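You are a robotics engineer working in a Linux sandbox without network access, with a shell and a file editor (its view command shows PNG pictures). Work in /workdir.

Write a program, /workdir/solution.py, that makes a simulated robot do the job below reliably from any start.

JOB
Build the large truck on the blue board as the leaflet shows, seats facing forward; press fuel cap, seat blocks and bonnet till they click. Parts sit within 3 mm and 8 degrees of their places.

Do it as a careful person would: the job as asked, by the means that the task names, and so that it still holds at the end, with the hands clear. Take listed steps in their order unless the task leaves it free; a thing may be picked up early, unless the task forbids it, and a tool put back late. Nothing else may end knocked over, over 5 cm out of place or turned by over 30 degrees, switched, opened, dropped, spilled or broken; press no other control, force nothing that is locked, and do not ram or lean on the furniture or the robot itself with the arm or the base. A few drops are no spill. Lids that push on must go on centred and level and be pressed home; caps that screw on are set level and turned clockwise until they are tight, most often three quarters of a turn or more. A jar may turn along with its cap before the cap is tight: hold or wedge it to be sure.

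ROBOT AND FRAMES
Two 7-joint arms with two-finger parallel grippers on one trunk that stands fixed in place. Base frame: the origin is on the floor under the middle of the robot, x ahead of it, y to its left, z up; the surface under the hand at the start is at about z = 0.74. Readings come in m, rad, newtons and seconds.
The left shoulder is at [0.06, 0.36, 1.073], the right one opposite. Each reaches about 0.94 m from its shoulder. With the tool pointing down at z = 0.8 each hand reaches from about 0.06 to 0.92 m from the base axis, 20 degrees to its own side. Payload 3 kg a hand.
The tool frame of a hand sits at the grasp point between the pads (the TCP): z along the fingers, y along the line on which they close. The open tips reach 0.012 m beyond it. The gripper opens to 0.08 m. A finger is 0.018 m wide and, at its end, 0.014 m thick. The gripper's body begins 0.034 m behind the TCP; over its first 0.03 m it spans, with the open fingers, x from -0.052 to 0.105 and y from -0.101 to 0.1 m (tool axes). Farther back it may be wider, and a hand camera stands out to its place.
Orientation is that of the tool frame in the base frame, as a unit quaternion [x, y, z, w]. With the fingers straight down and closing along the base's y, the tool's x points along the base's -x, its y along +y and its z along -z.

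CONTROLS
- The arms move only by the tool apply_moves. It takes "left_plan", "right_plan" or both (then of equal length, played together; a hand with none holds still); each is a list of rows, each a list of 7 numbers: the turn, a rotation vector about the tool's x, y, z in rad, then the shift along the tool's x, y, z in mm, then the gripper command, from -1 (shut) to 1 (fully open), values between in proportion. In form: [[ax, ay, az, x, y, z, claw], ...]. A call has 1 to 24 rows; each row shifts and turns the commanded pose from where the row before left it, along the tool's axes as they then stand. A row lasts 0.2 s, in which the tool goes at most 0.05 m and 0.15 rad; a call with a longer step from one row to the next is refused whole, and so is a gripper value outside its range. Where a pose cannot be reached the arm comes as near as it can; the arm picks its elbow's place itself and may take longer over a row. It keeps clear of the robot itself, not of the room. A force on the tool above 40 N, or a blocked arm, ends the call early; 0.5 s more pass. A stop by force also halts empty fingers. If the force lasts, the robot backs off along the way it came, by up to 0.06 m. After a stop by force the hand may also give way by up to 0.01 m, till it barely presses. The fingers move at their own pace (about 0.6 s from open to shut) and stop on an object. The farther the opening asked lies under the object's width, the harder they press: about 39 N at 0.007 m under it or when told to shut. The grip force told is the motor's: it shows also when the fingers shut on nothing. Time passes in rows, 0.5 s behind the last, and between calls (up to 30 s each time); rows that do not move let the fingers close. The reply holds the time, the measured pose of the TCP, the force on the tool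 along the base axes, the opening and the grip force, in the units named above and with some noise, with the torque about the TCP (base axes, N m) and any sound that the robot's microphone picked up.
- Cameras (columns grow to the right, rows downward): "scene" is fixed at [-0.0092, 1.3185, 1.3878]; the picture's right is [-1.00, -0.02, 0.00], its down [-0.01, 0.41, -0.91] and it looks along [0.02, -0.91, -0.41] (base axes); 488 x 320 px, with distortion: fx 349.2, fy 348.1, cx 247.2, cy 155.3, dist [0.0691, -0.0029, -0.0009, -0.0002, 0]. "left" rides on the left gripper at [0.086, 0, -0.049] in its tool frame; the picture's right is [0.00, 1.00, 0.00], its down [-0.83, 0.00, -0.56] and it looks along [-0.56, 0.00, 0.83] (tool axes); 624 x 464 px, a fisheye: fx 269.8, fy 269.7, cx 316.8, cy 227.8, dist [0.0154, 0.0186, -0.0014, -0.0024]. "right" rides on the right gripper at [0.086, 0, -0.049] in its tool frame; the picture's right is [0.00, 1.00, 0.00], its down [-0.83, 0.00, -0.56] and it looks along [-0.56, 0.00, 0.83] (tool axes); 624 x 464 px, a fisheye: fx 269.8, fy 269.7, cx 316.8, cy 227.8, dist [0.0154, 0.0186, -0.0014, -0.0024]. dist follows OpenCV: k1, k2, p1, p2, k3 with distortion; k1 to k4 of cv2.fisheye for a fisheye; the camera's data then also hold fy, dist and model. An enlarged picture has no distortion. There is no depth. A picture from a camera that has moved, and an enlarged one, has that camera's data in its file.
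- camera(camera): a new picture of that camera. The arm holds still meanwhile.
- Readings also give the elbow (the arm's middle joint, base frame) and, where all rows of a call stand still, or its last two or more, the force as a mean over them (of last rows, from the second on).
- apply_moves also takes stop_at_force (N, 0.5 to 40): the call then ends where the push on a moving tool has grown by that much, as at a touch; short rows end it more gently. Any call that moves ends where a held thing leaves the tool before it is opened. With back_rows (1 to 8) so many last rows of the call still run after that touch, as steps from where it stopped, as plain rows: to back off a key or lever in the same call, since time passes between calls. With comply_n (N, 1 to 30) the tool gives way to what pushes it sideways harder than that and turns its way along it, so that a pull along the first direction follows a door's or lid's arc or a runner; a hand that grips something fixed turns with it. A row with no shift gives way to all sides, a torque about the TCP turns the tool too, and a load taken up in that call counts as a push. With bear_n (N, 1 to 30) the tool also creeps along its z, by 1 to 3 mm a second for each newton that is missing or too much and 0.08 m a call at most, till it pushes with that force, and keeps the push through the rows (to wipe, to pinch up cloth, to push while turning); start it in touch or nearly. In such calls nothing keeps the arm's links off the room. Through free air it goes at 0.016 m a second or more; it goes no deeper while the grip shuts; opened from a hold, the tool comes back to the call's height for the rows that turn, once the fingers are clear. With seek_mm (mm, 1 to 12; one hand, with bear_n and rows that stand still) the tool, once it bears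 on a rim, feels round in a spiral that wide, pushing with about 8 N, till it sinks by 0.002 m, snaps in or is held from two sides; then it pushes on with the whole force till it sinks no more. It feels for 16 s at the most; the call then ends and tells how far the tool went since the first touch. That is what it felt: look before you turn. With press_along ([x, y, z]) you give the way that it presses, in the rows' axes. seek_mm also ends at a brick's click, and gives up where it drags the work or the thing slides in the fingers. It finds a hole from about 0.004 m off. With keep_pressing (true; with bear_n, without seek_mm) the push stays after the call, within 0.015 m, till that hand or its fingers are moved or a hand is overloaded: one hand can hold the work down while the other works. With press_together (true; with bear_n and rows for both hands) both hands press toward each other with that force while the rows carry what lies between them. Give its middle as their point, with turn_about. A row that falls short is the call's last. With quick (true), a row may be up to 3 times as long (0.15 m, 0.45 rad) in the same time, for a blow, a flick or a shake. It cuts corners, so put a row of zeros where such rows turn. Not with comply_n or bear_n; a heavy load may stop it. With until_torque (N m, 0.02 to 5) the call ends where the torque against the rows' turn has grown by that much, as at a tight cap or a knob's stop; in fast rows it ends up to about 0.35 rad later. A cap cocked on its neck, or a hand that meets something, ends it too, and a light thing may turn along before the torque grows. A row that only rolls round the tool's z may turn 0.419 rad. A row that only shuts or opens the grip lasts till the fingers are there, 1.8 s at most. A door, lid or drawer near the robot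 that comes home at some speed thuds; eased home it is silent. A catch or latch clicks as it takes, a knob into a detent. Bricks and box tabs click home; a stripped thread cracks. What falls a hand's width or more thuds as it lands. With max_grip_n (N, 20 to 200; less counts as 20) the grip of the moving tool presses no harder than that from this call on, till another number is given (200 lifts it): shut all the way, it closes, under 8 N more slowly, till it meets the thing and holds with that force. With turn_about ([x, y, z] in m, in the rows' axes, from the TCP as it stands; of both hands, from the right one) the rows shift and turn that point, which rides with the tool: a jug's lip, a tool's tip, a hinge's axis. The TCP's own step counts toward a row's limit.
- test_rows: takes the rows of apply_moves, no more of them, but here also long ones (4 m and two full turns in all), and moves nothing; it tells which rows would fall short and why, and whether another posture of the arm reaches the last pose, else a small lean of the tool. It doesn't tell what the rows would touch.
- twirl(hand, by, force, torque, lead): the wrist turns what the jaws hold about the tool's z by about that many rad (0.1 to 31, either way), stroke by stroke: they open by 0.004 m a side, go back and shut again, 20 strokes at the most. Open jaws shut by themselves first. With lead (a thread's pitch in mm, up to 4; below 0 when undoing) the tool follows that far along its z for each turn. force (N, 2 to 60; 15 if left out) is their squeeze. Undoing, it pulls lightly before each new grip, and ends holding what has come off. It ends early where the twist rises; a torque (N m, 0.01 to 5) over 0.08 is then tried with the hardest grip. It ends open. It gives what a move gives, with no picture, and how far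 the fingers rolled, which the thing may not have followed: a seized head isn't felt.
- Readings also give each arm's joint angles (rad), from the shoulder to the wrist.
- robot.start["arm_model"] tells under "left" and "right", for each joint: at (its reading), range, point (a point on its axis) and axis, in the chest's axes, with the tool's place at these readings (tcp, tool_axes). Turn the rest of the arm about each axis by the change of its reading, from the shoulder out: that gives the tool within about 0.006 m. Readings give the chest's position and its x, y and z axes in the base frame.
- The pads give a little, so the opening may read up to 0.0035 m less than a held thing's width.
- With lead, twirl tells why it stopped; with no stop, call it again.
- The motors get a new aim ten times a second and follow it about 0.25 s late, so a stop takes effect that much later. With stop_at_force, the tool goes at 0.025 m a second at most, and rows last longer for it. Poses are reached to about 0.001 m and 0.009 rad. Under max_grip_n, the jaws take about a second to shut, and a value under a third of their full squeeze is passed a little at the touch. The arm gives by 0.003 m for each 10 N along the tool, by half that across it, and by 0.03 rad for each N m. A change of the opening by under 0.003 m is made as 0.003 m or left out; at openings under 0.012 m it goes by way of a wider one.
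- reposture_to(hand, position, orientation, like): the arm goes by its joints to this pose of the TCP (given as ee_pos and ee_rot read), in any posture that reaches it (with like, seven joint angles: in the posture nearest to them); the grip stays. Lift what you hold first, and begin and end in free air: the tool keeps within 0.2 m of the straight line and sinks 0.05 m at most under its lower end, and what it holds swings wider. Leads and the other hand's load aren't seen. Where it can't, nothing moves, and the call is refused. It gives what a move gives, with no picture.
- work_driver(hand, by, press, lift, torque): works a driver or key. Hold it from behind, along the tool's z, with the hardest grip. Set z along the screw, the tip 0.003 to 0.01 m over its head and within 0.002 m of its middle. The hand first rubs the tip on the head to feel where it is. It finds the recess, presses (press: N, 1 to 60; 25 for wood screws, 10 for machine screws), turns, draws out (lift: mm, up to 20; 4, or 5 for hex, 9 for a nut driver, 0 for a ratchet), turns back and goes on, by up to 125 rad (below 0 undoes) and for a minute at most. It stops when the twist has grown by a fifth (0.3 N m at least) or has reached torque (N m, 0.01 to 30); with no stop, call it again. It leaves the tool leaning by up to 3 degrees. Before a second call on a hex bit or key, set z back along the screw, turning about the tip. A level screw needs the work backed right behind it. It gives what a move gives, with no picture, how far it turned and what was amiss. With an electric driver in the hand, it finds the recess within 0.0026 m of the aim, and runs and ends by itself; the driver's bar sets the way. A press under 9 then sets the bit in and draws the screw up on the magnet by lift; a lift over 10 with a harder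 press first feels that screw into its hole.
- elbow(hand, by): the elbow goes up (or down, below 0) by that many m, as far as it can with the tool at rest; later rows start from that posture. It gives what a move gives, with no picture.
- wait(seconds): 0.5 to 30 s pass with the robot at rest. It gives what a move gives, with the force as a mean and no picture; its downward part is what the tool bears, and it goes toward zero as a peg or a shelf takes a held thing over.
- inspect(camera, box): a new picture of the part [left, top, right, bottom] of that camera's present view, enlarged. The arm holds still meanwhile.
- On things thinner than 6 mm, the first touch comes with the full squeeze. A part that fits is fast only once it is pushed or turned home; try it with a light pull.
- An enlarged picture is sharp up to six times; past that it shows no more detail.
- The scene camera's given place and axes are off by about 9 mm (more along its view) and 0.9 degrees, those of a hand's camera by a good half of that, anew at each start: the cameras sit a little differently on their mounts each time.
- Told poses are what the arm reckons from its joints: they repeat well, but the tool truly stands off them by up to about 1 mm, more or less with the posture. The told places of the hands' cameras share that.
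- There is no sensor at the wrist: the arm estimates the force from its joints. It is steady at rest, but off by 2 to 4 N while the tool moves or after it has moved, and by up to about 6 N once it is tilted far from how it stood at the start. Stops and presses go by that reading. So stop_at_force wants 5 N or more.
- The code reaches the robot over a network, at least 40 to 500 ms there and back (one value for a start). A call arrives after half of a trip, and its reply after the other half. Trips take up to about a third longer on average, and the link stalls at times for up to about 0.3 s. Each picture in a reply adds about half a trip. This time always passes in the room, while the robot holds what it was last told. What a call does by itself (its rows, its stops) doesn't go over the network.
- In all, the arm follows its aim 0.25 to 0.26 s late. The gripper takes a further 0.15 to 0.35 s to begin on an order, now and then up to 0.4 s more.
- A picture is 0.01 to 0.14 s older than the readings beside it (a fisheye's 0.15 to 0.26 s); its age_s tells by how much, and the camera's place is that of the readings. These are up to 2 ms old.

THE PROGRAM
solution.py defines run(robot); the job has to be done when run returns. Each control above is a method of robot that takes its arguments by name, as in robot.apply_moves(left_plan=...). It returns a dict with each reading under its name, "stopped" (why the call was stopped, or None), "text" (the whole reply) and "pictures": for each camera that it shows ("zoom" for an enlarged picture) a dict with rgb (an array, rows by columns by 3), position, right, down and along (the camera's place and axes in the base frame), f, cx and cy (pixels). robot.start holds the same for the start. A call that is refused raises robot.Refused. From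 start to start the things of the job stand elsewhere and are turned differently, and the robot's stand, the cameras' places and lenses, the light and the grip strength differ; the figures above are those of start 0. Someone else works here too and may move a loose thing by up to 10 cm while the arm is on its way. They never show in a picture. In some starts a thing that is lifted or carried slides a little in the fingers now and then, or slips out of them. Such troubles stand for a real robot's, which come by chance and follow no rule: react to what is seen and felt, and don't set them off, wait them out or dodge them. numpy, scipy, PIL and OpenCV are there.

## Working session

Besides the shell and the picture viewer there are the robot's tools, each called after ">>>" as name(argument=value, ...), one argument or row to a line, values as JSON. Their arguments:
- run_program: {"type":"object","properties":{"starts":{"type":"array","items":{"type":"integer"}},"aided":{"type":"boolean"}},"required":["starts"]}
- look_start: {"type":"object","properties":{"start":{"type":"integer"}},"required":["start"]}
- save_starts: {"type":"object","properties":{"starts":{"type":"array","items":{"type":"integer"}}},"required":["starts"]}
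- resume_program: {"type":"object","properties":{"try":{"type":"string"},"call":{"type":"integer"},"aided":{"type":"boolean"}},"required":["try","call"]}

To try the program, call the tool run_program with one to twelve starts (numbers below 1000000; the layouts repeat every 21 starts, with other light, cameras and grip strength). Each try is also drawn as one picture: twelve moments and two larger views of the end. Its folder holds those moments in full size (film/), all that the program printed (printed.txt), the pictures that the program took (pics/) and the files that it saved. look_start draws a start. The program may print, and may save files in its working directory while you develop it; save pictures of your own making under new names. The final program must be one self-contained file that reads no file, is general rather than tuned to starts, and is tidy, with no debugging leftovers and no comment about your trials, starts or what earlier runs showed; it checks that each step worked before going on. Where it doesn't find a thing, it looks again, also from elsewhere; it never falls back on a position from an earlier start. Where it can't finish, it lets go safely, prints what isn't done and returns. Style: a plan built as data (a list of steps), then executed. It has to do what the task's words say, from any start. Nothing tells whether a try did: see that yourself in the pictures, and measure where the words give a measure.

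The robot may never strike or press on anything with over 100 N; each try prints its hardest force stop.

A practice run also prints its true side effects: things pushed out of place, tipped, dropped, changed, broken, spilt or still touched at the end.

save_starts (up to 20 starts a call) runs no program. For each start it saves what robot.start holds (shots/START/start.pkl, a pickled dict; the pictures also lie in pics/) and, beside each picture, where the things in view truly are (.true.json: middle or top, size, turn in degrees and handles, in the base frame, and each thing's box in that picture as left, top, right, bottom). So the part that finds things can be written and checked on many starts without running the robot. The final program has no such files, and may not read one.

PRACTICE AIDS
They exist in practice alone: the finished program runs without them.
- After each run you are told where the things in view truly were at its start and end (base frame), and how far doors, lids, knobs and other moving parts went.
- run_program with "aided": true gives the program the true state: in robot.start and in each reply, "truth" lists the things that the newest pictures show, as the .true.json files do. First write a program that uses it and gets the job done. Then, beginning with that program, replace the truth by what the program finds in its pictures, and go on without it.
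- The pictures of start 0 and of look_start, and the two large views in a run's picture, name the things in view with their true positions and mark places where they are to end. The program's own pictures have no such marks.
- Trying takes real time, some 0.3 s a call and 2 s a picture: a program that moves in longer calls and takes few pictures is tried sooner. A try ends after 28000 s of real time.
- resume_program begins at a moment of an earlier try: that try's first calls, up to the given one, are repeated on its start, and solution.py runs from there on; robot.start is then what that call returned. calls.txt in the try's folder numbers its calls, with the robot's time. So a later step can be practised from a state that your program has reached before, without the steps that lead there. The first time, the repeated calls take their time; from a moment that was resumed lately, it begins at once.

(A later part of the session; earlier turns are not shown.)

```bash
cd /workdir; cat src/e_scene.py
```

```text
# ---------------------------------------------------------------- what is where, and moving through it

ARM_GAP = 45 * MM


class Relief:
    """A height map of the scene, kept with several safety margins."""
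    MARGINS = np.array([0, 1, 2, 4, 8, 20])
    SIZE = np.array([900, 1400])

    def __init__(self, site, rasters):
        self.first = np.round(site[:2, 3] / MM).astype(int) - [400, 700]
        self.table = site[2, 3] + TABLE_LEVEL * MM
        self.heights = np.full(self.SIZE, self.table, np.float32)
        for _, top, first in rasters:
            start = first - self.first
            low, high = np.clip(start, 0, self.SIZE), np.clip(start + top.shape, 0, self.SIZE)
            if (high > low).all():
                window = self.heights[low[0]:high[0], low[1]:high[1]]
                np.maximum(window, top[tuple(map(slice, low - start, high - start))], window)
        kernels = [cv2.getStructuringElement(form, (3, 3)) for form in (cv2.MORPH_CROSS, cv2.MORPH_RECT)]
        grown, self.levels = self.heights, []
        for margin in range(1, self.MARGINS[-1] + 1):
            grown = cv2.dilate(grown, kernels[margin % 2])
            if margin in self.MARGINS:
                self.levels.append((grown + 0.8 * margin * MM).ravel())

    def cells(self, points):
        index = (points[..., :2] / MM + 0.5).astype(int) - self.first - (points[..., :2] < 0)
        x, y = (np.clip(index[..., k], 0, self.SIZE[k] - 1) for k in (0, 1))
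        return x * self.SIZE[1] + y

    def height(self, points):
        return self.heights.ravel()[self.cells(points)]

    def shows(self, points, eyes):
        """Which of the points can be seen from each eye."""
        rays = points[:, None] + np.linspace(0.03, 0.6, 30)[:, None] * (eyes[:, None, None] - points[:, None])
        return (self.height(rays) < rays[..., 2]).all(-1)

    def room(self, points):
        """The margin in millimetres that each set of points keeps."""
        cells = self.cells(points)
        return self.MARGINS[sum((level[cells] <= points[..., 2]).all(-1).astype(int) for level in self.levels)]


@dataclass(eq=False)
class Part:
    kind: str
    pose: np.ndarray = None
    last_seen: np.ndarray = None
    built: bool = False
    failures: int = 0
    not_at: tuple = ()

    @property
    def shape(self):
        return SHAPES[self.kind]

    @property
    def centre(self):
        return moved(self.pose, self.shape.centre)

    def lose(self, point):
        self.not_at += () if self.pose is None else (self.pose,)
        self.pose, self.last_seen = None, point


class Scene:
    """The fixed things, the parts and the arms. A part has no pose while it is held or lost."""
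    BALL = LINK_RADIUS * unit(np.array([*np.eye(3), *-np.eye(3), *itertools.product(SIDES, SIDES, [-1])]))

    def __init__(self, robot):
        readings, sounds = dict(robot.start), []
        self.arms = left, right = [Arm(robot, hand, readings, sounds) for hand in ("left", "right")]
        left.other, right.other = right, left
        self.site = self.truck = self.leaflet = self.current = None
        self.parts = [Part(kind) for kind, count in COUNTS.items() for _ in range(count)]
        self.rasters = {}

    def lying(self, kind=None):
        """The parts, or those of one kind, that lie somewhere known."""
        return [part for part in self.parts if part.pose is not None and kind in (None, part.kind)]

    def loose_things(self, without=None):
        """The parts that lie or are held somewhere known, as (shape, pose) pairs."""
        lying = [(part.shape, part.pose) for part in self.lying() if part is not without]
        return lying + [(arm.load.shape, arm.load_pose) for arm in self.arms if arm.load not in (None, without)]

    def lost(self):
        return [part for part in self.parts if part.pose is None and all(part is not arm.load for arm in self.arms)]

    def free_arms(self):
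        return [arm for arm in self.arms if not arm.load]

    def obstacles(self, without=None):
        return [(TRUCK, self.truck), (STANDS, self.site), *self.loose_things(without)]

    def is_on_table(self, points):
        """Whether a part could lie at level positions: not beyond the table's edge or the leaflet's foot."""
        points = np.concatenate([points[..., :2], np.full_like(points[..., :1], self.site[2, 3])], -1)
        possible = moved(inverse(self.site), points)[..., 1] > TABLE_EDGE * MM - 0.01
        if self.leaflet is not None:
            possible &= LEAFLET.distance(moved(inverse(self.leaflet), points)) > 0
        return possible

    def relief(self, *without):
        things = {TRUCK: self.truck, STANDS: self.site, BOARD: self.site}
        things.update({LEAFLET_ZONE: self.site} if self.leaflet is None else {LEAFLET: self.leaflet})
        things.update({part: part.pose for part in self.lying() if part not in without})
        for thing, pose in things.items():
            shape = thing.shape if isinstance(thing, Part) else thing
            if thing not in self.rasters or norm(moved(pose - self.rasters[thing][0], shape.corners)).max() > 0.3 * MM:
                self.rasters[thing] = pose, shape.raster(pose)
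        return Relief(self.site, [self.rasters[thing][1] for thing in things])

    def move_truck(self, pose):
        for part in self.parts:
            if part.built:
                part.pose = pose @ inverse(self.truck) @ part.pose
        self.truck = pose

    @staticmethod
    def hand_points(arm, opening=None):
        """Points on the hand and on what it holds, in the tool's frame."""
        load = [moved(arm.hold, arm.load.shape.hull_points)] if arm.load else []
        return np.vstack([PALM_POINTS, finger_points(arm.opening if opening is None else opening), *load])

    def gap_to_other(self, arm, poses, joints):
        """How near the arm comes to the other one at each pose."""
        other = arm.other
        links, other_links = arm.links(joints), other.links()[0]
        points, other_points = moved(poses, self.hand_points(arm)[::5]), moved(other.pose, self.hand_points(other)[::5])
        gaps = [norm(links[:, :, None] - other_links).min((1, 2)) - 2 * LINK_RADIUS,
                norm(links[:, :, None] - other_points).min((1, 2)) - LINK_RADIUS,
                norm(points[:, :, None] - other_links).min((1, 2)) - LINK_RADIUS]
        bodies = other.bodies() + ([(other.load.shape, other.load_pose)] if other.load else [])
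        return np.min(gaps + [shape.distance(moved(inverse(pose), points)).min(1) for shape, pose in bodies], 0)

    def arm_is_clear(self, arm, joints, relief):
        """For rows of joint angles: whether the arm keeps off the scene and off the other arm's base."""
        links, base = arm.links(joints), arm.other.pivots[0, :2]
        palm = moved(arm.chain(joints)[0], PALM.corners)
        off_base = (norm(links[..., :2] - base).min(1) > 0.205) & (norm(palm[..., :2] - base).min(1) > 0.14)
        return off_base & (relief.room((links[:, :, None] + self.BALL).reshape(len(joints), -1, 3)) >= 20)

    def route(self, arm, goal, gap):
        """Poses that lead up and across to a place over the goal, as low as is safe; None if there are none."""
        start, points, relief = arm.pose, self.hand_points(arm), self.relief()
        first_gap = min(gap, self.gap_to_other(arm, start[None], arm.reading("joint angles")[None])[0] - 10 * MM)
        for lift, inward in itertools.product(np.arange(0, 0.32, 0.025), (0, 0.12, -0.12)):
            level = min(start[2, 3], goal[2, 3]) + lift
            first, last = (shifted(pose, max(0, level - pose[2, 3]) * UP) for pose in (start, goal))
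            across = arm.line(first, last)
            if inward:
                middle = shifted(across[len(across) // 2], (-inward, 0, 0))
                across = arm.line(first, middle) + arm.line(middle, last)
            stretches = zip([first, *across], across)
            checked = np.array([pose for a, b in stretches for pose in [a, *arm.line(a, b, 15 * MM)]])
            if relief.room(moved(checked, points)).min() < 20:
                continue
            rise = arm.line(start, first, 30 * MM) + [first] if first[2, 3] > start[2, 3] + MM else []
            poses = np.array(rise + across + arm.line(last, goal, 25 * MM))
            joints, awkward = arm.solve(poses)
            leaving = norm(poses[:, :3, 3] - start[:3, 3]) < 0.1
            if (np.isfinite(awkward) & self.arm_is_clear(arm, joints, relief) | leaving).all():
                if (self.gap_to_other(arm, poses, joints) > np.where(leaving, first_gap, gap)).all():
                    return rise + across + [last]
        return None

    def sink(self, arm, start, goal):
        """Comes down to a goal from over it, by feel once it is near anything."""
        poses = np.array([start, *arm.line(start, goal, 5 * MM)])
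        near = poses[self.relief().room(moved(poses, self.hand_points(arm))) >= 20].reshape(-1, 4, 4)[-1:]
        for pose in near:
            stopped = not arm.is_at(pose, 2 * MM) and arm.follow([start, *arm.line(start, pose, 20 * MM), pose])
            if stopped:
                return stopped
        return not arm.is_at(goal, 2 * MM) and arm.feel(goal, step=5 * MM)

    def go(self, arm, goal, gap):
        """Takes the tool to a pose in free air if there is a way; tells whether it got there."""
        poses = self.route(arm, goal, gap)
        if poses is None:
            return False
        stopped = arm.follow(poses)
        if not stopped and arm.is_at(poses[-1], 12 * MM):
            sag = arm.links(arm.solve(poses[-1][None])[0])[0, 0, 2] - arm.links()[0, 0, 2]
            if sag > 0.06:
                arm.call("elbow", hand=arm.hand, by=float(sag))
            stopped = self.sink(arm, poses[-1], goal)
        if stopped and not (arm.is_at(goal, 4 * MM) and (not arm.load or arm.grips(arm.width))):
            raise Trouble(f"the {arm.hand} hand was stopped: {stopped}")
        return arm.is_at(goal, 4 * MM)

    def travel(self, arm, goal, gaps=(ARM_GAP,), may_clear=True):
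        """Takes the tool to a pose; the arm is unwound and the other one makes way if that is needed."""
        unwindings, may_clear = 2, may_clear and not arm.other.load
        while True:
            start = arm.pose
            arrived = any(self.go(arm, goal, gap) for gap in gaps)
            if unwindings and arm.is_wound_up(stuck=not arrived and not (may_clear and arm.is_at(start, MM))):
                unwindings = unwindings - 1 if self.unwind(arm) else 0
            elif arrived:
                return
            elif may_clear:
                may_clear, unwindings = False, max(1, unwindings)
                self.park(arm.other)
            else:
                arm.misses.append(goal)
                raise Trouble(f"the {arm.hand} hand has no clear way")

    def home(self, arm):
        return frame((0.42, 0.7 * arm.side, self.site[2, 3] + 0.32), pointing(30 * arm.side))

    def park(self, arm):
        if not arm.is_at(self.home(arm), 0.02):
            self.travel(arm, self.home(arm), (ARM_GAP, 5 * MM), may_clear=False)

    def swing_to(self, arm, pose):
        """Goes by the joints to a pose, in the arm's usual posture, if the way is clear; tells whether it did."""
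        (usual,), (awkward,) = arm.solve(pose[None])
        joints, relief = np.linspace(arm.reading("joint angles"), usual, 40), self.relief()
        poses = arm.chain(joints)[0]
        if np.isinf(awkward) or relief.room(moved(shifted(poses, -0.03 * UP), self.hand_points(arm))).min() < 20:
            return False
        if not self.arm_is_clear(arm, joints, relief).all() or self.gap_to_other(arm, poses, joints).min() < ARM_GAP:
            return False
        told = inverse(arm.error) @ pose
        try:
            arm.call("reposture_to", hand=arm.hand, position=told[:3, 3].tolist(),
                     orientation=Rotation.from_matrix(told[:3, :3]).as_quat().tolist(), like=usual.tolist())
        except Trouble:
            log("swing", traceback.format_exc().splitlines()[-1])  #dev
            return False
        return True

    def unwind(self, arm):
        """Rises until there is room for the arm to swing back into its usual posture; tells whether it has."""
        log("unwind", arm.hand, arm.reading("joint angles"))  #dev
        for _ in range(6):
            if self.swing_to(arm, arm.pose) or self.swing_to(arm, self.home(arm)):
                log("unwound", arm.hand, _, arm.pose[:3, 3], arm.reading("joint angles"))  #dev
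                return True
            if arm.pose[2, 3] < self.site[2, 3] + 0.35:
                arm.glide(shifted(arm.pose, 0.06 * UP))
        return False

    def way_up(self, arm):
        """How far the tool has to rise to be well clear of everything."""
        points = np.vstack([self.hand_points(arm), self.hand_points(arm, FULL_OPENING)])
        heights = np.arange(0, 0.2, 0.005)
        return heights[np.argmax(self.relief().room(moved(shifted(arm.pose, heights[:, None] * UP), points)) >= 20)]

    def rise_clear(self, arm):
        height = self.way_up(arm)
        if height:
            arm.glide(shifted(arm.pose, height * UP), settle=0)

    def look(self, arm, target, radius):
        """A view round a point from where the arm is, set right by the fixed things in it."""
        camera = arm.pose @ arm.mount
        across = unit(np.cross(target - camera[:3, 3], camera[:3, :2].T))
        view = arm.picture(target + radius * np.vstack([across, -across]))
        told = view.pose
        truck = locate(view, self.site, self.truck, self.loose_things(), arm.told[:3, 3])
        if truck.count > 60:
            self.move_truck(truck.pose)
        arm.error = view.pose @ inverse(told)
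        view.blockers = arm.blockers()
        draw_edges(view.fixed_edges, view, [(TRUCK, self.truck), (STANDS, self.site)], 1)
        log("look", arm.hand, truck.score, truck.count, truck.tries, difference(arm.pose, arm.told) * 1e3, (difference(self.truck, self.site) * 1e3)[[0, 1, 5]]); save_view(view, scene=self)  #dev
        return view

    def vantage(self, arms, target, distance, rate):
        """The arm and pose that look at a point best; rate gives the cost of each place for the camera."""
        slants = [(0, 0)] + [(slant, azimuth) for slant in (15, 30, 45, 56, 66) for azimuth in range(0, 360, 30)]
        eyes = target + distance * np.array([at(yaw=azimuth, pitch=slant)[:3, 2] for slant, azimuth in slants])
        rotations = np.array([pointing(yaw, pitch) for yaw in range(0, 360, 30) for pitch in (-35, -15, 0, 20)])
        rated, relief, choices = np.repeat(rate(eyes), len(rotations)), self.relief(), []
        for arm in arms:
            poses = arm.camera_at(eyes[:, None], rotations).reshape(-1, 4, 4)
            sight = unit((inverse(poses @ arm.mount) @ np.r_[target, 1])[:, :3])
            off_centre = np.hypot(sight[:, 0] / 0.55, (sight[:, 1] + 0.22) / 0.36)
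            turn = np.abs(arm.unwound(poses)[1] - arm.unwound(arm.pose)[1])
            cost = rated + 0.5 * off_centre ** 2 + 0.25 * turn + 2 * norm(poses[:, :3, 3] - arm.pose[:3, 3])
            cost += 10 * max(0, -arm.side * target[1])
            index = np.flatnonzero((off_centre < 1) & (sight[:, 2] > 0) & np.isfinite(cost))
            index = index[relief.room(moved(poses[index], self.hand_points(arm)[::3])) >= 20]
            index = index[np.argsort(cost[index])[:250]]
            if len(index):
                joints, awkward = arm.solve(poses[index])
                crowded = self.gap_to_other(arm, poses[index], joints) < ARM_GAP + 15 * MM
                usable = self.arm_is_clear(arm, joints, relief) & (~crowded | (arm.other.load is None))
                cost = np.where(usable, cost[index] + awkward + crowded, np.inf)
                choices.append((cost.min(), arm, poses[index[cost.argmin()]]))
        cost, arm, pose = min(choices, key=lambda choice: choice[0], default=(np.inf, None, None))
        if not np.isfinite(cost):
            raise Trouble("no camera gets a view of the place")
        return arm, pose

    def take_vantage(self, arms, target, distance, rate):
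        """Brings a camera to a good place, farther off if need be, and returns its arm."""
        for farther in (1, 1.2, 1.35):
            try:
                arm, pose = self.vantage(arms, target, farther * distance, rate)
                self.travel(arm, pose)
                return arm
            except Trouble:
                log("no vantage", farther, traceback.format_exc().splitlines()[-1])  #dev
                continue
        raise Trouble("no camera gets a view of the place")

    def view_of(self, target, distance, radius, rate=None):
        """Takes a view from a good place, by default from straight overhead."""
        rate = rate or (lambda eyes: 30 * (1 - unit(eyes - target)[:, 2]))
        return self.look(self.take_vantage(self.free_arms(), target, distance, rate), target, radius)
```

```bash
cd /workdir; cat src/d_arms.py
```

```text
# ---------------------------------------------------------------- the arms

FULL_OPENING = 80 * MM
TIP = 12 * MM
GIVE = 0.25 * MM
GRIP_FORCE, THIN = 20, 5 * MM
ROW_SHIFT, ROW_TURN, MOST_ROWS = 45 * MM, 0.14, 24
DOWN = np.diag([-1.0, 1.0, -1.0])
FINGER = Shape([layers((9, (0, 14.5), 12), (10.5, (0, 26), -21), (10.5, (0, 26), -34))], spacing=2.0)
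PALM = Shape([layers((20, 103, -34), (30, 105, -70), (32, 105, -145)), box((-53, -20), 17, (-43, -80)),
              box((73, 112), 14, (-47, -82)), layers(((73, 95), 12, -70), ((20, 40), 12, -85), ((20, 60), 12, -105)),
              lathe((48, -105), (60, -150), (60, -260), sides=12)], spacing=6.0)
FINGER_POINTS = np.vstack([FINGER.corners, FINGER.points, FINGER.skin[FINGER.skin_normals[:, 2] > 0.9]])[::2]
PALM_POINTS = np.vstack([PALM.corners, PALM.points[::2], PALM.skin[PALM.skin_normals[:, 2] > 0.5]])
PALM_FRONT = Shape(PALM.solids[:1], spacing=50.0)
LINK_RADIUS = 0.07
POSTURE = np.array([-0.5, 0.1, 0.55, 2.2, 0.0, 0.9, 0.0])


def finger_poses(opening):
    return [frame(np.multiply.outer(opening, (0, side / 2, 0)), np.diag([side, side, 1.0])) for side in SIDES]


def finger_points(opening):
    return np.concatenate([moved(finger, FINGER_POINTS) for finger in finger_poses(opening)], -2)


def hand_bodies(pose, opening):
    """The hand as (shape, pose) pairs."""
    return [(PALM, pose), *((FINGER, pose @ finger) for finger in finger_poses(opening))]


def backed(pose, distance):
    """The tool's pose, drawn back along its fingers."""
    return shifted(pose, -distance * pose[..., :3, 2])


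def pointing(yaw, pitch=0.0):
    """The tool's rotation with the fingers down, pitched toward its camera and then yawed, in degrees."""
    return at(yaw=yaw)[:3, :3] @ DOWN @ at(pitch=pitch)[:3, :3]


def lean_and_yaw(rotation):
    """Splits a rotation of the tool into a yaw, with the fingers down, and a lean that follows it."""
    fingers = rotation[..., 2]
    lean = unit(np.cross(fingers, UP)) * np.arccos(np.clip(-fingers[..., 2:], -1, 1))
    level = turn_matrix(-lean) @ rotation
    return lean, np.arctan2(-level[..., 1, 0], -level[..., 0, 0])


def camera_pose(picture):
    left, _, right = np.linalg.svd(np.stack([picture["right"], picture["down"], picture["along"]], 1))
    return frame(picture["position"], left @ right)


class Arm:
    """One arm with its hand and camera. Both arms share the latest readings and a list of sounds heard."""

    def __init__(self, robot, hand, readings, sounds):
        self.robot, self.hand, self.readings, self.sounds = robot, hand, readings, sounds
        self.side = 1 if hand == "left" else -1
        model = robot.start["arm_model"][hand]
        chest = frame(robot.start["chest position"], np.transpose(robot.start["chest axes"]))
        self.zero, self.limits = np.array(model["at"]), np.array(model["range"])
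        self.axes = unit(np.array(model["axis"]) @ chest[:3, :3].T)
        self.pivots = moved(chest, np.array(model["point"]))
        self.zero_pose = chest @ frame(model["tcp"], Rotation.from_matrix(np.transpose(model["tool_axes"])).as_matrix())
        self.lens = robot.start["pictures"][hand]
        self.mount = inverse(self.told) @ camera_pose(self.lens)
        self.mount_error = self.error = np.eye(4)
        self.white = np.zeros(3, np.float32)
        self.aim_opening = FULL_OPENING
        self.other = self.load = self.hold = self.width = None
        self.misses = []

    def reading(self, name):
        return np.array(self.readings[f"{self.hand}_{name}"], float)

    @property
    def told(self):
        return frame(self.reading("ee_pos"), Rotation.from_quat(self.reading("ee_rot")).as_matrix())

    @property
    def pose(self):
        """The tool's pose, corrected by what its camera last saw of the fixed things."""
        return self.error @ self.told

    @property
    def opening(self):
        return float(self.reading("opening"))

    @property
    def load_pose(self):
        return self.pose @ self.hold

    def bodies(self):
        return hand_bodies(self.pose, self.opening)

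    def blockers(self):
        """What may hide things from this hand's camera."""
        return [(PALM_FRONT, self.pose), *self.bodies()[1:], *self.other.bodies()]

    # kinematics

    def chain(self, joints):
        """For rows of joint angles: the tool's poses and the joints' axes and pivots."""
        pose, axes, pivots = frame(np.zeros((len(joints), 3))), [], []
        for axis, pivot, angles in zip(self.axes, self.pivots, (joints - self.zero).T):
            axes.append(pose[:, :3, :3] @ axis)
            pivots.append(pose[:, :3, :3] @ pivot + pose[:, :3, 3])
            turn = turn_matrix(angles[:, None] * axis)
            pose = pose @ frame(pivot - turn @ pivot, turn)
        return pose @ self.zero_pose, np.stack(axes, 1), np.stack(pivots, 1)

    def heading(self, poses):
        """The direction from the shoulder to the wrist."""
        reach = backed(poses, 0.21)[..., :3, 3] - self.pivots[0]
        return np.arctan2(reach[..., 1], reach[..., 0])

    def unwound(self, poses):
        """The lean and yaw of poses, the yaw counted within the wrist's range."""
        lean, yaw = lean_and_yaw(poses[..., :3, :3])
        return lean, nearest_angle(yaw, self.heading(poses) - self.side * np.pi / 4)

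    def solve(self, poses):
        """Joint angles with the elbow up and a little out, and how awkward they are: infinite if out of reach."""
        heading, sense = self.heading(poses), np.sign(self.axes[0, 2])
        joints = np.tile(POSTURE, (len(poses), 1))
        joints[:, 0] += sense * heading
        joints[:, 6] += sense * (heading - self.unwound(poses)[1])
        low, high = self.limits[:, 0] + 0.06, self.limits[:, 1] - 0.06
        for _ in range(20):
            reached, axes, pivots = self.chain(joints)
            miss = difference(poses, reached) * [1, 1, 1, 0.3, 0.3, 0.3]
            slopes = np.concatenate([np.cross(axes, reached[:, None, :3, 3] - pivots), 0.3 * axes], -1)
            wish = 0.3 * (np.clip(joints, low + 0.3, high - 0.3) - joints + (POSTURE - joints) * np.eye(7)[2])
            gram = np.swapaxes(slopes, 1, 2) @ slopes
            wanted = miss - (wish[:, None] @ slopes)[:, 0]
            step = wish + (slopes @ np.linalg.solve(gram + 3e-4 * np.eye(6), wanted[..., None]))[..., 0]
            joints = np.clip(joints + step / np.maximum(1, norm(step) / 0.6)[:, None], low, high)
        cramped = np.maximum(0, 1 - np.minimum(joints - low, high - joints) / 0.45)
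        stretched = np.maximum(0, 1 - np.sqrt(np.abs(np.linalg.eigvalsh(gram)[:, 0])) / 0.09)
        awkward = 2 * (cramped ** 2).sum(1) + 4 * stretched ** 2 + 0.1 * joints[:, 4] ** 2
        for missed in self.misses:
            awkward += 6 * (norm(difference(poses, missed) * [1, 1, 1, 0.15, 0.15, 0.15]) < 0.08)
        return joints, np.where(norm(miss) < 2 * MM, awkward, np.inf)

    def is_wound_up(self, stuck):
        """Whether the arm has drifted so that a joint is needlessly near its end, or at all if it is stuck."""
        joints = np.array([self.reading("joint angles"), self.solve(self.pose[None])[0][0]])
        spare, usual = np.abs(joints[..., None] - self.limits).min(-1)
        return ((spare < 0.22) & (usual > spare + 0.25)).any() or (stuck and np.ptp(joints, axis=0).max() > 0.9)

    def links(self, joints=None):
        """Points along the middle of the arm, from the elbow to the wrist's end."""
        joints = self.reading("joint angles")[None] if joints is None else joints
        poses, _, pivots = self.chain(joints)
        forearm = [pivots[:, 3] + share * (pivots[:, 4] - pivots[:, 3]) for share in np.linspace(0, 1, 7)]
        return np.stack([*forearm, backed(poses, 0.21)[:, :3, 3]], 1)

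    # motion

    def line(self, start, goal, shift=ROW_SHIFT):
        """Poses, one row apart, from just after the start to the goal."""
        (lean, goal_lean), (yaw, goal_yaw) = self.unwound(np.array([start, goal]))
        way = goal[:3, 3] - start[:3, 3]
        if norm(difference(self.pose, start)[3:]) < 0.05:
            twist = self.reading("joint angles")[[4, 6]].sum()
            yaw = nearest_angle(yaw, self.heading(start) - np.sign(self.axes[0, 2]) * twist)
        if norm(difference(goal, start)[3:]) < 0.3:
            goal_yaw = nearest_angle(goal_yaw, yaw)
        turn = norm(goal_lean - lean) + abs(goal_yaw - yaw)
        count = int(max(1, np.ceil(norm(way) / shift), np.ceil(turn / ROW_TURN)))
        share = np.arange(1, count + 1)[:, None] / count
        rotations = turn_matrix(lean + share * (goal_lean - lean)) @ turn_matrix((yaw + share * (goal_yaw - yaw)) * UP)
        return list(frame(start[:3, 3] + share * way, rotations @ DOWN))

    def rows(self, poses):
        steps = inverse(np.array([self.pose, *poses[:-1]])) @ np.array(poses)
        claws = np.full(len(steps), 2 * self.aim_opening / FULL_OPENING - 1)
        return np.c_[turn_vector(steps[:, :3, :3]), steps[:, :3, 3] / MM, claws].tolist()

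    def call(self, control, **arguments):
        try:
            reply = getattr(self.robot, control)(**arguments)
        except self.robot.Refused as refusal:
            raise Trouble(f"the robot refused: {refusal}") from refusal
        self.readings.update(reply)
        self.sounds += [reply["heard"]] if reply.get("heard") else []
        if reply.get("stopped") or "heard" in reply or any("reach" in k for k in reply) or "seek_mm" in arguments: log("  reply", self.hand, self.reading("force"), [l[:130] for l in reply["text"].splitlines() if not l.startswith(("left_", "right_", "chest", "head", "t:")) and "joints allow" not in l])  #dev
        return reply

    def follow(self, poses, **options):
        """Moves the tool through poses for as long as it keeps to them; returns why it was stopped, if it was."""
        rows = self.rows(poses)
        for first in range(0, len(rows), MOST_ROWS):
            if first and not self.is_at(poses[first - 1], 12 * MM):
                break
            reply = self.call("apply_moves", **{f"{self.hand}_plan": rows[first:first + MOST_ROWS]}, **options)
            if reply["stopped"]:
                return reply["stopped"]
        return None

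    def is_at(self, goal, distance):
        miss = difference(goal, self.pose)
        return norm(miss[:3]) < distance and norm(miss[3:]) < 10 * distance

    def glide(self, goal, settle=1):
        """A short, gentle move through free air."""
        return self.follow(self.line(self.pose, goal, 12 * MM) + [goal] * settle)

    def feel(self, goal, force=8.0, step=4 * MM, via=None):
        """A slow move that ends at a touch."""
        stops = [self.pose, goal] if via is None else [self.pose, via, goal]
        poses = [pose for start, end in zip(stops, stops[1:]) for pose in self.line(start, end, step)]
        return self.follow(poses, stop_at_force=force)

    def seek(self, force):
        """Feels round for a hole under the tool and pushes down into it."""
        return self.follow([self.pose] * 2, bear_n=force, seek_mm=2, press_along=(-self.pose[2, :3]).tolist())

    def ease_off(self):
        """Backs away from a push until the tool bears next to nothing."""
        for _ in range(3):
            push = self.reading("force")
            if norm(push) < 6:
                return
            self.follow([shifted(self.pose, GIVE * push)] * 2)

    def open_to(self, opening):
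        self.aim_opening = float(np.clip(opening, 0, FULL_OPENING))
        self.follow([self.pose])

    def shut_on(self, width):
        """Grips gently. A limit on the force acts too late on thin things, so for them the opening does it."""
        self.aim_opening = width - 2.5 * MM if width < THIN else 0.0
        self.follow([self.pose] * 2, max_grip_n=GRIP_FORCE)

    def grips(self, width):
        """Whether the fingers are held apart by something about this wide."""
        return self.opening > max(width / 2, width - 4.5 * MM)

    def has_clicked(self):
        return any("snap" in sound or "click" in sound for sound in self.sounds)

    # sight

    def fisheye(self, points, camera):
        """Where points show in the camera's own picture."""
        local = moved(inverse(camera), points)
        angle = np.arctan2(norm(local[..., :2]), local[..., 2])
        bent = angle * np.polyval([*self.lens["dist"][::-1], 1], angle ** 2)
        return [self.lens["cx"], self.lens["cy"]] + self.lens["f"] * bent[..., None] * unit(local[..., :2])

    def camera_at(self, eye, rotation):
        """The tool's pose that puts the camera at a point."""
        return frame(eye - rotation @ self.mount[:3, 3], rotation)

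    def picture(self, points):
        """An enlarged view of the points."""
        size = np.array(self.lens["rgb"].shape[1::-1])
        pixels = np.clip(self.fisheye(points, self.told @ self.mount @ self.mount_error), 0, size)
        side = np.clip(np.ptp(pixels, axis=0).max(), size[0] / 6, 0.7 * size[1])
        corner = np.clip((pixels.min(0) + pixels.max(0) - side) / 2, 0, size - side)
        corners = np.r_[corner, corner + side].astype(int).tolist()
        picture = self.call("inspect", camera=self.hand, box=corners)["pictures"]["zoom"]
        view = View(picture, camera_pose(picture) @ self.mount_error, self.white)
        view.blockers = self.blockers()
        return view
```

```bash
cd /workdir; export OMP_NUM_THREADS=1; python3 dev/rv.py 028_start12 341 383 384 386 387 419; sed -n 345,420p runs/028_start12/log.txt | grep -v "look \|reply\|load seat" | cut -c1-200 | sed -E 's/ +/ /g' | head -40
```

```text
[420 1040s] slid? 0.41 686 [ -2.3 0.18 -1.23 -2.06 -63.61 -4.27]
[420 1040s] line up [ -1.44 -0.32 22.36 -48.91 -5.03 -38.87]
[423 1048s] line up [ -0.34 -0.91 22.94 -27.69 3.83 -6.06]
[427 1054s] line up [ 0.17 -0.21 23.16 0.58 -0.82 2.08]
[431 1060s] line up [-0.07 0.04 23.14 -1.9 5.88 0.52]
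[433 1066s] height [ 0.24 0.08 23.12 -0.44 -1.18 0.31] [-1. 1.3 0.2]
[434 1068s] height [ 0.34 -0.5 23.45 -3.27 -1.19 0.31] [-0.6 1.2 0.9]
[436 1087s] height [-0.67 0.58 22.42 -0.36 -3.71 -9.66] [-0.6 -1.1 5.3]
[439 1088s] line up [ -0.37 -0.19 22.74 -41.14 -10.2 -9.16]
[442 1092s] slid? 0.4 664 [ -2.35 -0.06 -2.31 -1.34 -87.69 4.7 ]
[442 1092s] line up [ 0.18 -1.93 23.18 -87.66 2.56 2.33]
[446 1100s] line up [ 0.25 -0.14 23.13 -4.99 -5.73 -7.14]
[450 1106s] line up [ 0.25 -0.26 23.17 4.33 -0.14 3.73]
[452 1110s] height [-0.63 0.6 22.84 -4.26 0.49 -3.31] [0. 0.2 0.6]
[453 1112s] height [-0.4 0.4 22.74 -4.26 0.22 -0.49] [0. 0. 0.3]
[455 1131s] height [-0.83 2.38 22.07 -8.44 -6.57 -3.99] [1. 0.8 4.4]
[455 1131s] Trouble the seat did not go in 
[456 1134s] put down seat [ 109.88 -170. 9.15 90.24 -0. 0.37]
[468 1166s] refit seat 0.43 [-0.66 -1.89 0.85 9.67 -6.08 2.8 ]
[470 1173s] refit seat 0.39 [-0.86 0.29 -0.6 -2.51 -1.02 2.11]
[470 1173s] joint 0.38 [-0.78 0.1 -0.61 -0.35 3.37 0.38] [ 134.19 -219.71 9.91 66.97 -89.64 88.19]
[470 1173s] move 5.4 [('left', 32, array([ 7., 0., 6., 180., 90., 0.])), ('right', 7, array([-12., 0., 36., 90., 0., 180.]))]
[476 1196s] refit seat 0.6 [-0.11 -0.97 -0.46 -2.64 -5.04 0.99]
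[476 1196s] joint 0.4 [ 0.22 -0.07 0.27 3.77 3.07 -3.37] [ 134.26 -219.49 10.18 54.69 -89.38 100.28]
[478 1201s] closed 32.0 32.02 [-0.11 0. -0.64 0. 0.63 -0. ] 19.4
[485 1217s] pass 0.4 299 [ 0.26 -0.11 0.24 1.65 -0.2 -1.11]
[487 1224s] closed 6.4 7.02 [ 0.04 -0. -0.26 0. -6.26 0. ] 23.3
[496 1250s] no vantage 1 <run_path>.Trouble: no camera gets a view of the place
[499 1256s] line up [-0.73 0.62 24.21 0.13 2.39 -0.93]
```

View /tmp/a.png

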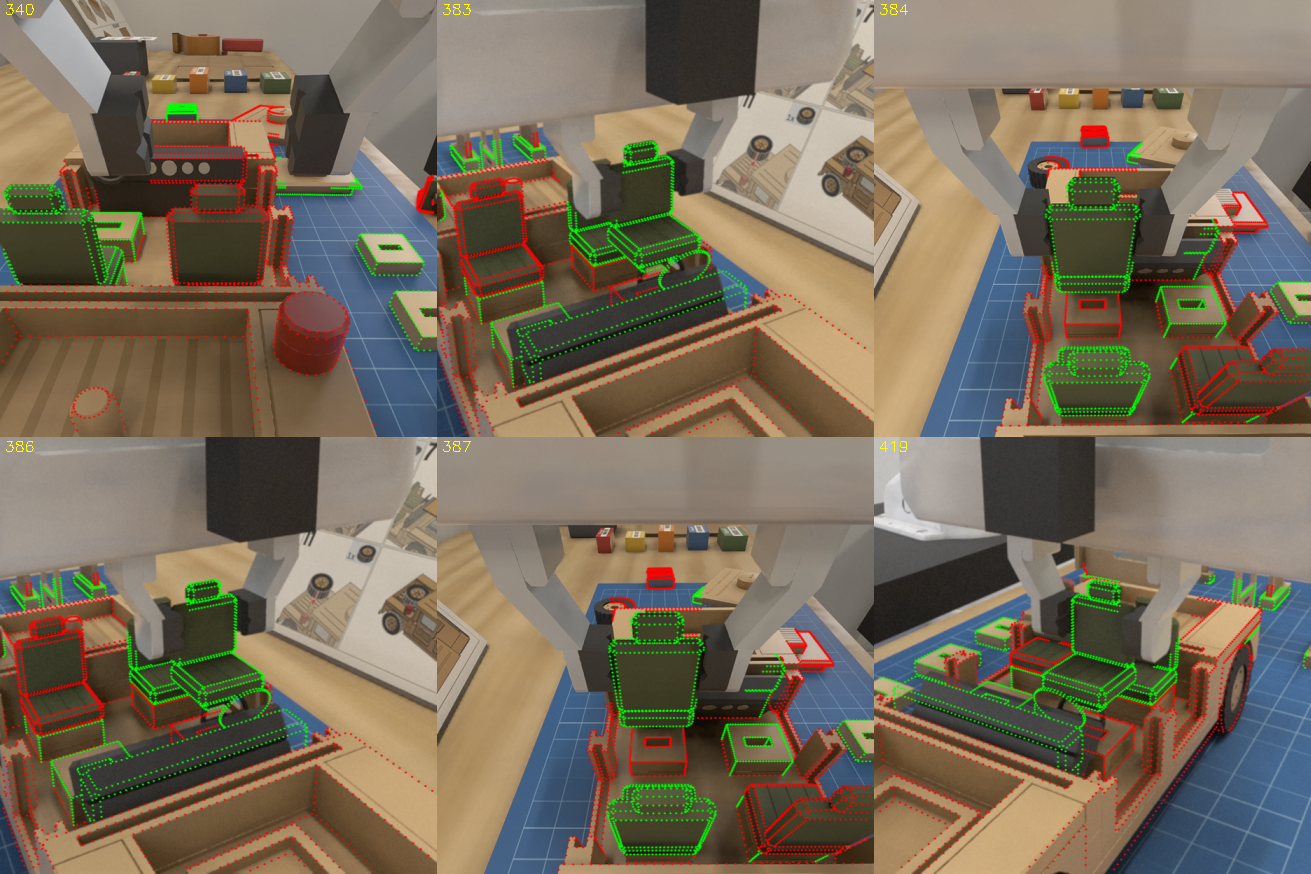

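```bash
cd /workdir; export OMP_NUM_THREADS=1; cat dev/zz.py | head -20; python3 dev/rp.py runs/028_start12 338 388 | cut -c1-190; python3 dev/rv.py 028_start12 278 289 330 339 363 370
```

```text
import sys; sys.path.insert(0,'/workdir/dev')
from rv import *
# zz.py RUN call:l,t,r,b ...  (coordinates in the 180-degree turned picture, 624 px)
run='runs/'+sys.argv[1]; R=replies(run); ims=[]
for a in sys.argv[2:]:
    c,b=a.split(':'); b=[int(x) for x in b.split(',')]
    v=saved_view(run,int(c),R); rgb=np.clip(np.exp(v.image)-10,0,255).astype(np.uint8)[::-1,::-1]
    im=rgb[b[1]:b[3],b[0]:b[2]]; im=cv2.resize(im,(600,int(600*im.shape[0]/im.shape[1])),interpolation=cv2.INTER_CUBIC)
    o=np.zeros((380,600,3),np.uint8); o[:min(380,len(im))]=im[:380]; ims.append(o)
if len(ims)%2: ims.append(0*ims[0])
cv2.imwrite('/tmp/a.png',np.vstack([np.hstack(ims[k:k+2]) for k in range(0,len(ims),2)])[...,::-1])
338 apply_m l t857.4 n3 p[486.6 -27.  860.7] lean15.7 yaw-89.5 F[-2. -0. -0.] o35.8  left joints allow a turn about the tool's z of:[2.094, -3.84]
339 inspect r
340 inspect l
341 apply_m l t861.1 n2 p[486.5 -27.2 875.8] lean15.7 yaw-89.5 F[-1.  0. -0.] o35.8  left joints allow a turn about the tool's z of:[2.269, -3.665]
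342 apply_m l t872.1 n8 p[456.5 109.1 860.1] lean34.9 yaw-120.2 F[-1.  1. -0.] o35.8  left joints allow a turn about the tool's z of:[1.047, -4.712]
343 inspect l
344 apply_m l t876.1 n8 p[364.9  23.7 838.9] lean20.4 yaw-119.8 F[0. 1. 1.] o35.8  left joints allow a turn about the tool's z of:[2.793, -3.84]
345 inspect l
346 apply_m r t886.3 n1 p[ 560.  -176.   955.6] lean35.0 yaw120.3 F[1. 1. 0.] o39.0  right joints allow a turn about the tool's z of:[4.189, -2.443]
347 apply_m l t892.9 n23 p[ 420.1  700.4 1062.9] lean0.3 yaw29.9 F[-1.  2. -0.] o35.8  left joints allow a turn about the tool's z of:[3.316, -2.967]
348 apply_m r t896.4 n12 p[418.1  90.8 826.6] lean15.0 yaw156.7 F[-1. -1. -0.] o39.0  right joints allow a turn about the tool's z of:[4.538, -2.618]
349 apply_m r t897.8 n3 p[418.6  90.  809.5] lean15.0 yaw157.2 F[-1.  1. -1.] o39.0  right joints allow a turn about the tool's z of:[4.538, -2.618]
350 apply_m r t899.0 n2 p[418.1  90.9 800.6] lean15.0 yaw157.2 F[-0. -0. -0.] o39.0 stop_at_force=8.0 right joints allow a turn about the tool's z of:[4.538, -2.618]
351 inspect r
352 apply_m r t902.3 n8 p[425.4  85.9 767.2] lean15.5 yaw156.7 F[-0.  0.  1.] o39.0 stop_at_force=10 right joints allow a turn about the tool's z of:[4.538, -2.618]
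353 apply_m r t904.2 n2 p[425.4  85.7 767.3] lean15.5 yaw156.7 F[-0. -0.  0.] o32.0 max_grip_n=20 right joints allow a turn about the tool's z of:[4.538, -2.618]
354 apply_m r t909.9 n24 p[426.3  85.3 836.8] lean15.5 yaw156.7 F[ 0. -0. -1.] o32.0 stop_at_force=9 right joints allow a turn about the tool's z of:[4.538, -2.618]
355 apply_m r t911.7 n5 p[426.2  84.6 851.4] lean15.5 yaw156.7 F[ 2.  0. -2.] o32.0 stop_at_force=9 right joints allow a turn about the tool's z of:[4.538, -2.618]
356 apply_m l t913.2 n1 p[ 419.8  700.6 1062.9] lean0.3 yaw29.9 F[-1.  0. -0.] o39.0  left joints allow a turn about the tool's z of:[3.316, -2.967]
357 apply_m r t919.1 n24 p[ 336.7 -133.8  883.8] lean26.5 yaw19.9 F[-0.  2. -0.] o32.0  right joints allow a turn about the tool's z of:[2.793, -2.793]
358 apply_m r t924.2 n21 p[ 485.3 -331.2  890.4] lean59.2 yaw-105.0 F[-1.  2.  0.] o32.0  right joints allow a turn about the tool's z of:[0.873, -5.934]
359 apply_m r t925.7 n3 p[ 482.3 -330.4  891.7] lean58.4 yaw-104.9 F[0. 3. 0.] o32.0  right joints allow a turn about the tool's z of:[0.873, -5.934]
360 apply_m l t931.2 n22 p[ 514.1 -217.5  946. ] lean58.5 yaw-74.6 F[-2.  1. -1.] o39.0  left joints allow a turn about the tool's z of:[3.316, -3.491]
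361 apply_m l t932.6 n3 p[ 512.3 -217.9  946.9] lean58.4 yaw-74.9 F[-2.  1. -2.] o39.0  left joints allow a turn about the tool's z of:[3.316, -3.491]
362 apply_m l t934.7 n6 p[ 495.2 -260.8  918. ] lean58.4 yaw-75.0 F[-1.  1.  0.] o39.0  left joints allow a turn about the tool's z of:[3.316, -3.491]
363 inspect r
364 inspect l
365 apply_m l t938.7 n6 p[ 513.4 -213.2  949. ] lean58.4 yaw-75.0 F[-1.  0. -1.] o39.0  left joints allow a turn about the tool's z of:[3.316, -3.491]
366 apply_m l t941.1 n1 p[ 513.3 -213.3  949. ] lean58.4 yaw-75.0 F[-0.  0. -1.] o39.0  left joints allow a turn about the tool's z of:[3.316, -3.491]
367 apply_m r t942.3 n2 p[ 484.  -331.4  893.2] lean59.1 yaw-105.4 F[0. 3. 0.] o32.0  right joints allow a turn about the tool's z of:[0.873, -5.934]
368 apply_m l t943.7 n2 p[ 515.4 -219.4  947.4] lean58.9 yaw-74.0 F[-1.  1. -1.] o39.0  left joints allow a turn about the tool's z of:[3.316, -3.491]
369 apply_m l t945.8 n6 p[ 498.5 -262.6  920. ] lean58.8 yaw-74.4 F[-3. -0. -1.] o39.0  left joints allow a turn about the tool's z of:[3.316, -3.491]
370 inspect r
371 inspect l
372 apply_m l t951.3 n11 p[ 485.4 -300.3  896.1] lean58.8 yaw-74.4 F[-2.  1.  0.] o39.0 stop_at_force=10 left joints allow a turn about the tool's z of:[3.316, -3.491]
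373 apply_m l t953.1 n2 p[ 485.7 -300.1  896.3] lean58.8 yaw-74.4 F[-1.  1. -0.] o32.0 max_grip_n=20 left joints allow a turn about the tool's z of:[3.316, -3.491]
374 apply_m r t954.6 n1 p[ 483.8 -331.3  893.2] lean59.1 yaw-105.9 F[0. 2. 0.] o35.8  right joints allow a turn about the tool's z of:[0.873, -5.934]
375 apply_m r t956.3 n4 p[ 488.4 -343.6  901.2] lean59.1 yaw-105.9 F[-0.  3.  1.] o35.8 stop_at_force=15 right joints allow a turn about the tool's z of:[0.873, -5.934]
376 apply_m r t957.7 n3 p[ 494.  -360.2  911. ] lean59.1 yaw-105.9 F[1. 2. 1.] o35.8  right joints allow a turn about the tool's z of:[0.873, -4.887]
377 apply_m r t959.8 n6 p[ 512.  -408.2  941.7] lean59.1 yaw-105.9 F[0. 2. 0.] o35.8  right joints allow a turn about the tool's z of:[0.873, -4.887]
378 apply_m l t963.5 n13 p[541.5 -88.1 899.7] lean0.2 yaw-89.4 F[-0.  0. -0.] o32.0  left joints allow a turn about the tool's z of:[3.316, -3.316]
379 apply_m l t965.0 n3 p[541.6 -87.7 881.1] lean0.1 yaw-89.7 F[ 0.  0. -0.] o32.0  left joints allow a turn about the tool's z of:[3.316, -3.316]
380 apply_m l t967.3 n7 p[542.1 -87.5 848.9] lean0.1 yaw-89.7 F[-0.  1.  0.] o32.0 stop_at_force=8.0 left joints allow a turn about the tool's z of:[3.316, -3.316]
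381 apply_m r t973.4 n24 p[ 472.5 -244.7  954.4] lean35.7 yaw41.5 F[-0. -0. -0.] o35.8  right joints allow a turn about the tool's z of:[3.665, -2.094]
382 apply_m r t975.0 n4 p[ 467.8 -224.1  956.1] lean35.3 yaw60.1 F[-1.  0.  2.] o35.8  right joints allow a turn about the tool's z of:[3.84, -1.745]
383 inspect r
384 inspect l
385 apply_m l t979.0 n4 p[542.5 -88.7 848.7] lean0.9 yaw-89.4 F[-1.  0.  1.] o32.0 stop_at_force=8.0 left joints allow a turn about the tool's z of:[3.316, -3.316]  stopped in row 4 (left ha
386 inspect r
387 inspect l
388 apply_m l t982.6 n1 p[541.7 -87.6 848.8] lean0.9 yaw-89.4 F[-0.  0.  0.] o32.0  left joints allow a turn about the tool's z of:[3.316, -3.316]
```

View /tmp/a.png

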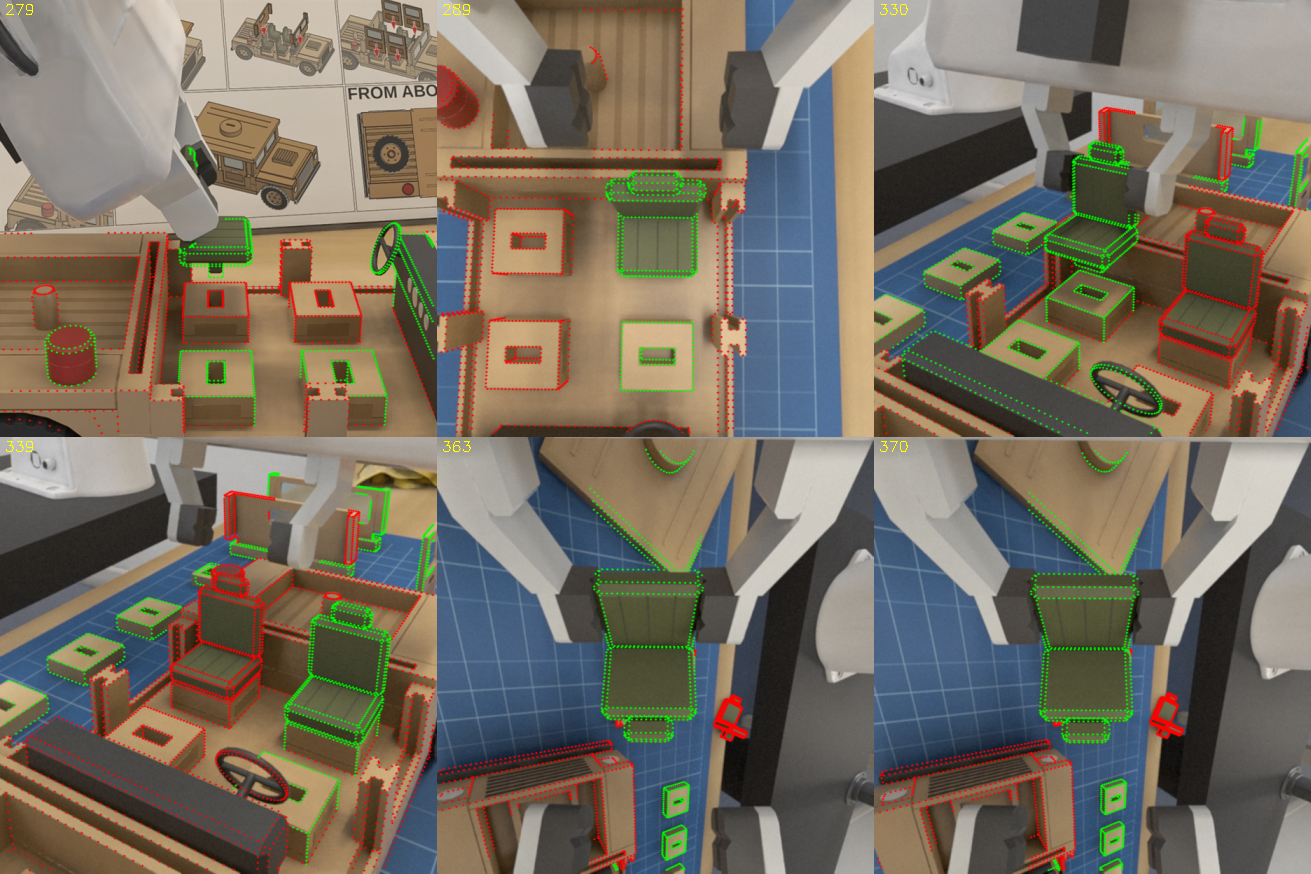

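```bash
cd /workdir; export OMP_NUM_THREADS=1; sed -n 262,300p runs/028_start12/log.txt | grep "look " | cut -c1-200 | sed -E 's/ +/ /g'; cat dev/mk_replay.py; python3 dev/zz.py 028_start12 339:0,380,400,624 383:60,330,560,624 330:0,380,400,624 384:200,200,520,420
```

```text
[333 847s] look right 0.54 629 2 [-0.56 0.1 -0.15 -3.34 0.88 1.62] [-0.57 -0.95 2.19]
[334 847s] look left 0.64 365 2 [ 0.27 0.17 -0.08 -1.57 1.35 -0.92] [-0.35 -0.85 1.37]
[339 857s] look right 0.52 751 3 [-0.43 0.08 -0.21 -3.3 1.13 1.67] [-0.53 -0.98 1.64]
[340 857s] look left 0.68 534 1 [ 0.16 0.38 -0.04 -0.83 1.32 -1.22] [-0.42 -0.85 1.39]
[343 872s] look left 0.55 178 3 [ 0.08 0.29 0.13 -1.04 2.19 -1.28] [-0.3 -1.09 0.36]
[345 876s] look left 0.48 223 4 [ 0.34 0.8 -0.03 1.65 0.23 0.65] [-0.51 -0.67 0.92]
[351 899s] look right 0.52 79 1 [-0.26 0.29 0.14 -2.04 -0.03 -0.5 ] [-0.41 -0.78 0.36]
[363 935s] look right 0.41 431 3 [-0.57 0.18 0.09 -3.06 2.27 -1.38] [-0.54 -1.44 6.34]
[364 935s] look left 0.0 1 1 [-0.34 -0.1 0.42 -2.09 0.54 -0.63] [-0.54 -1.44 6.34]
[370 946s] look right 0.41 451 5 [-0.59 -0.13 -0.13 -2.89 2.65 -1.35] [-0.69 -1.58 8.1 ]
[371 946s] look left 0.0 1 1 [-0.42 -0.11 0.42 -2.15 0.62 -0.8 ] [-0.69 -1.58 8.1 ]
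[383 975s] look right 0.48 664 3 [ 0.07 0.04 -0.15 -1.23 0.98 1.5 ] [-0.88 -1.49 8.04]
[384 975s] look left 0.66 593 1 [ 0.28 0.44 0.29 -1.86 1.06 -0.35] [-0.94 -1.17 9.57]
[386 979s] look right 0.48 617 3 [-0.06 0.37 -0.15 -1.62 0.82 1.5 ] [-0.96 -1.16 8.87]
[387 979s] look left 0.66 578 1 [ 0.43 0.25 0.06 -2.19 0.98 -0.26] [-0.95 -1.15 9.44]
import sys; sys.path.insert(0,'/workdir/dev')
from rp import *
run,a,b=sys.argv[1],int(sys.argv[2]),int(sys.argv[3]); R=replies(run); off=first_call(run)
calls=[(i,R[i-off][0],R[i-off][1]) for i in range(a+1,b+1) if R[i-off][0]!='inspect']
open('/workdir/solution.py','w').write('''
import numpy as np
CALLS=%r
def show(robot,tag):
    r=robot.inspect(camera="scene",box=[20,120,240,280])
    print(tag,[(t["name"][4:8],np.round(np.array(t["centre"])*1e3).astype(int).tolist(),t["tilt"]) for t in r.get("truth",[]) if any(w in t.get("name","") for w in ("door","windscreen","chassis","board"))])
def run(robot):
    show(robot,"start")
    for i,name,kw in CALLS:
        key=[k for k in kw if k.endswith("_plan")]
        if key and len(kw[key[0]])>10 and key[0]=="left_plan":
            rows=kw[key[0]]
            for k in (slice(0,2),slice(2,4),slice(4,None)):
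                r=robot.apply_moves(**dict(kw,**{key[0]:rows[k]})); print(i,k,np.round(r["left_force"]),r.get("heard")); show(robot,i)
        else:
            r=getattr(robot,name)(**kw); print(i,np.round(r["left_force"]),r.get("heard")); show(robot,i)
'''%calls)
```

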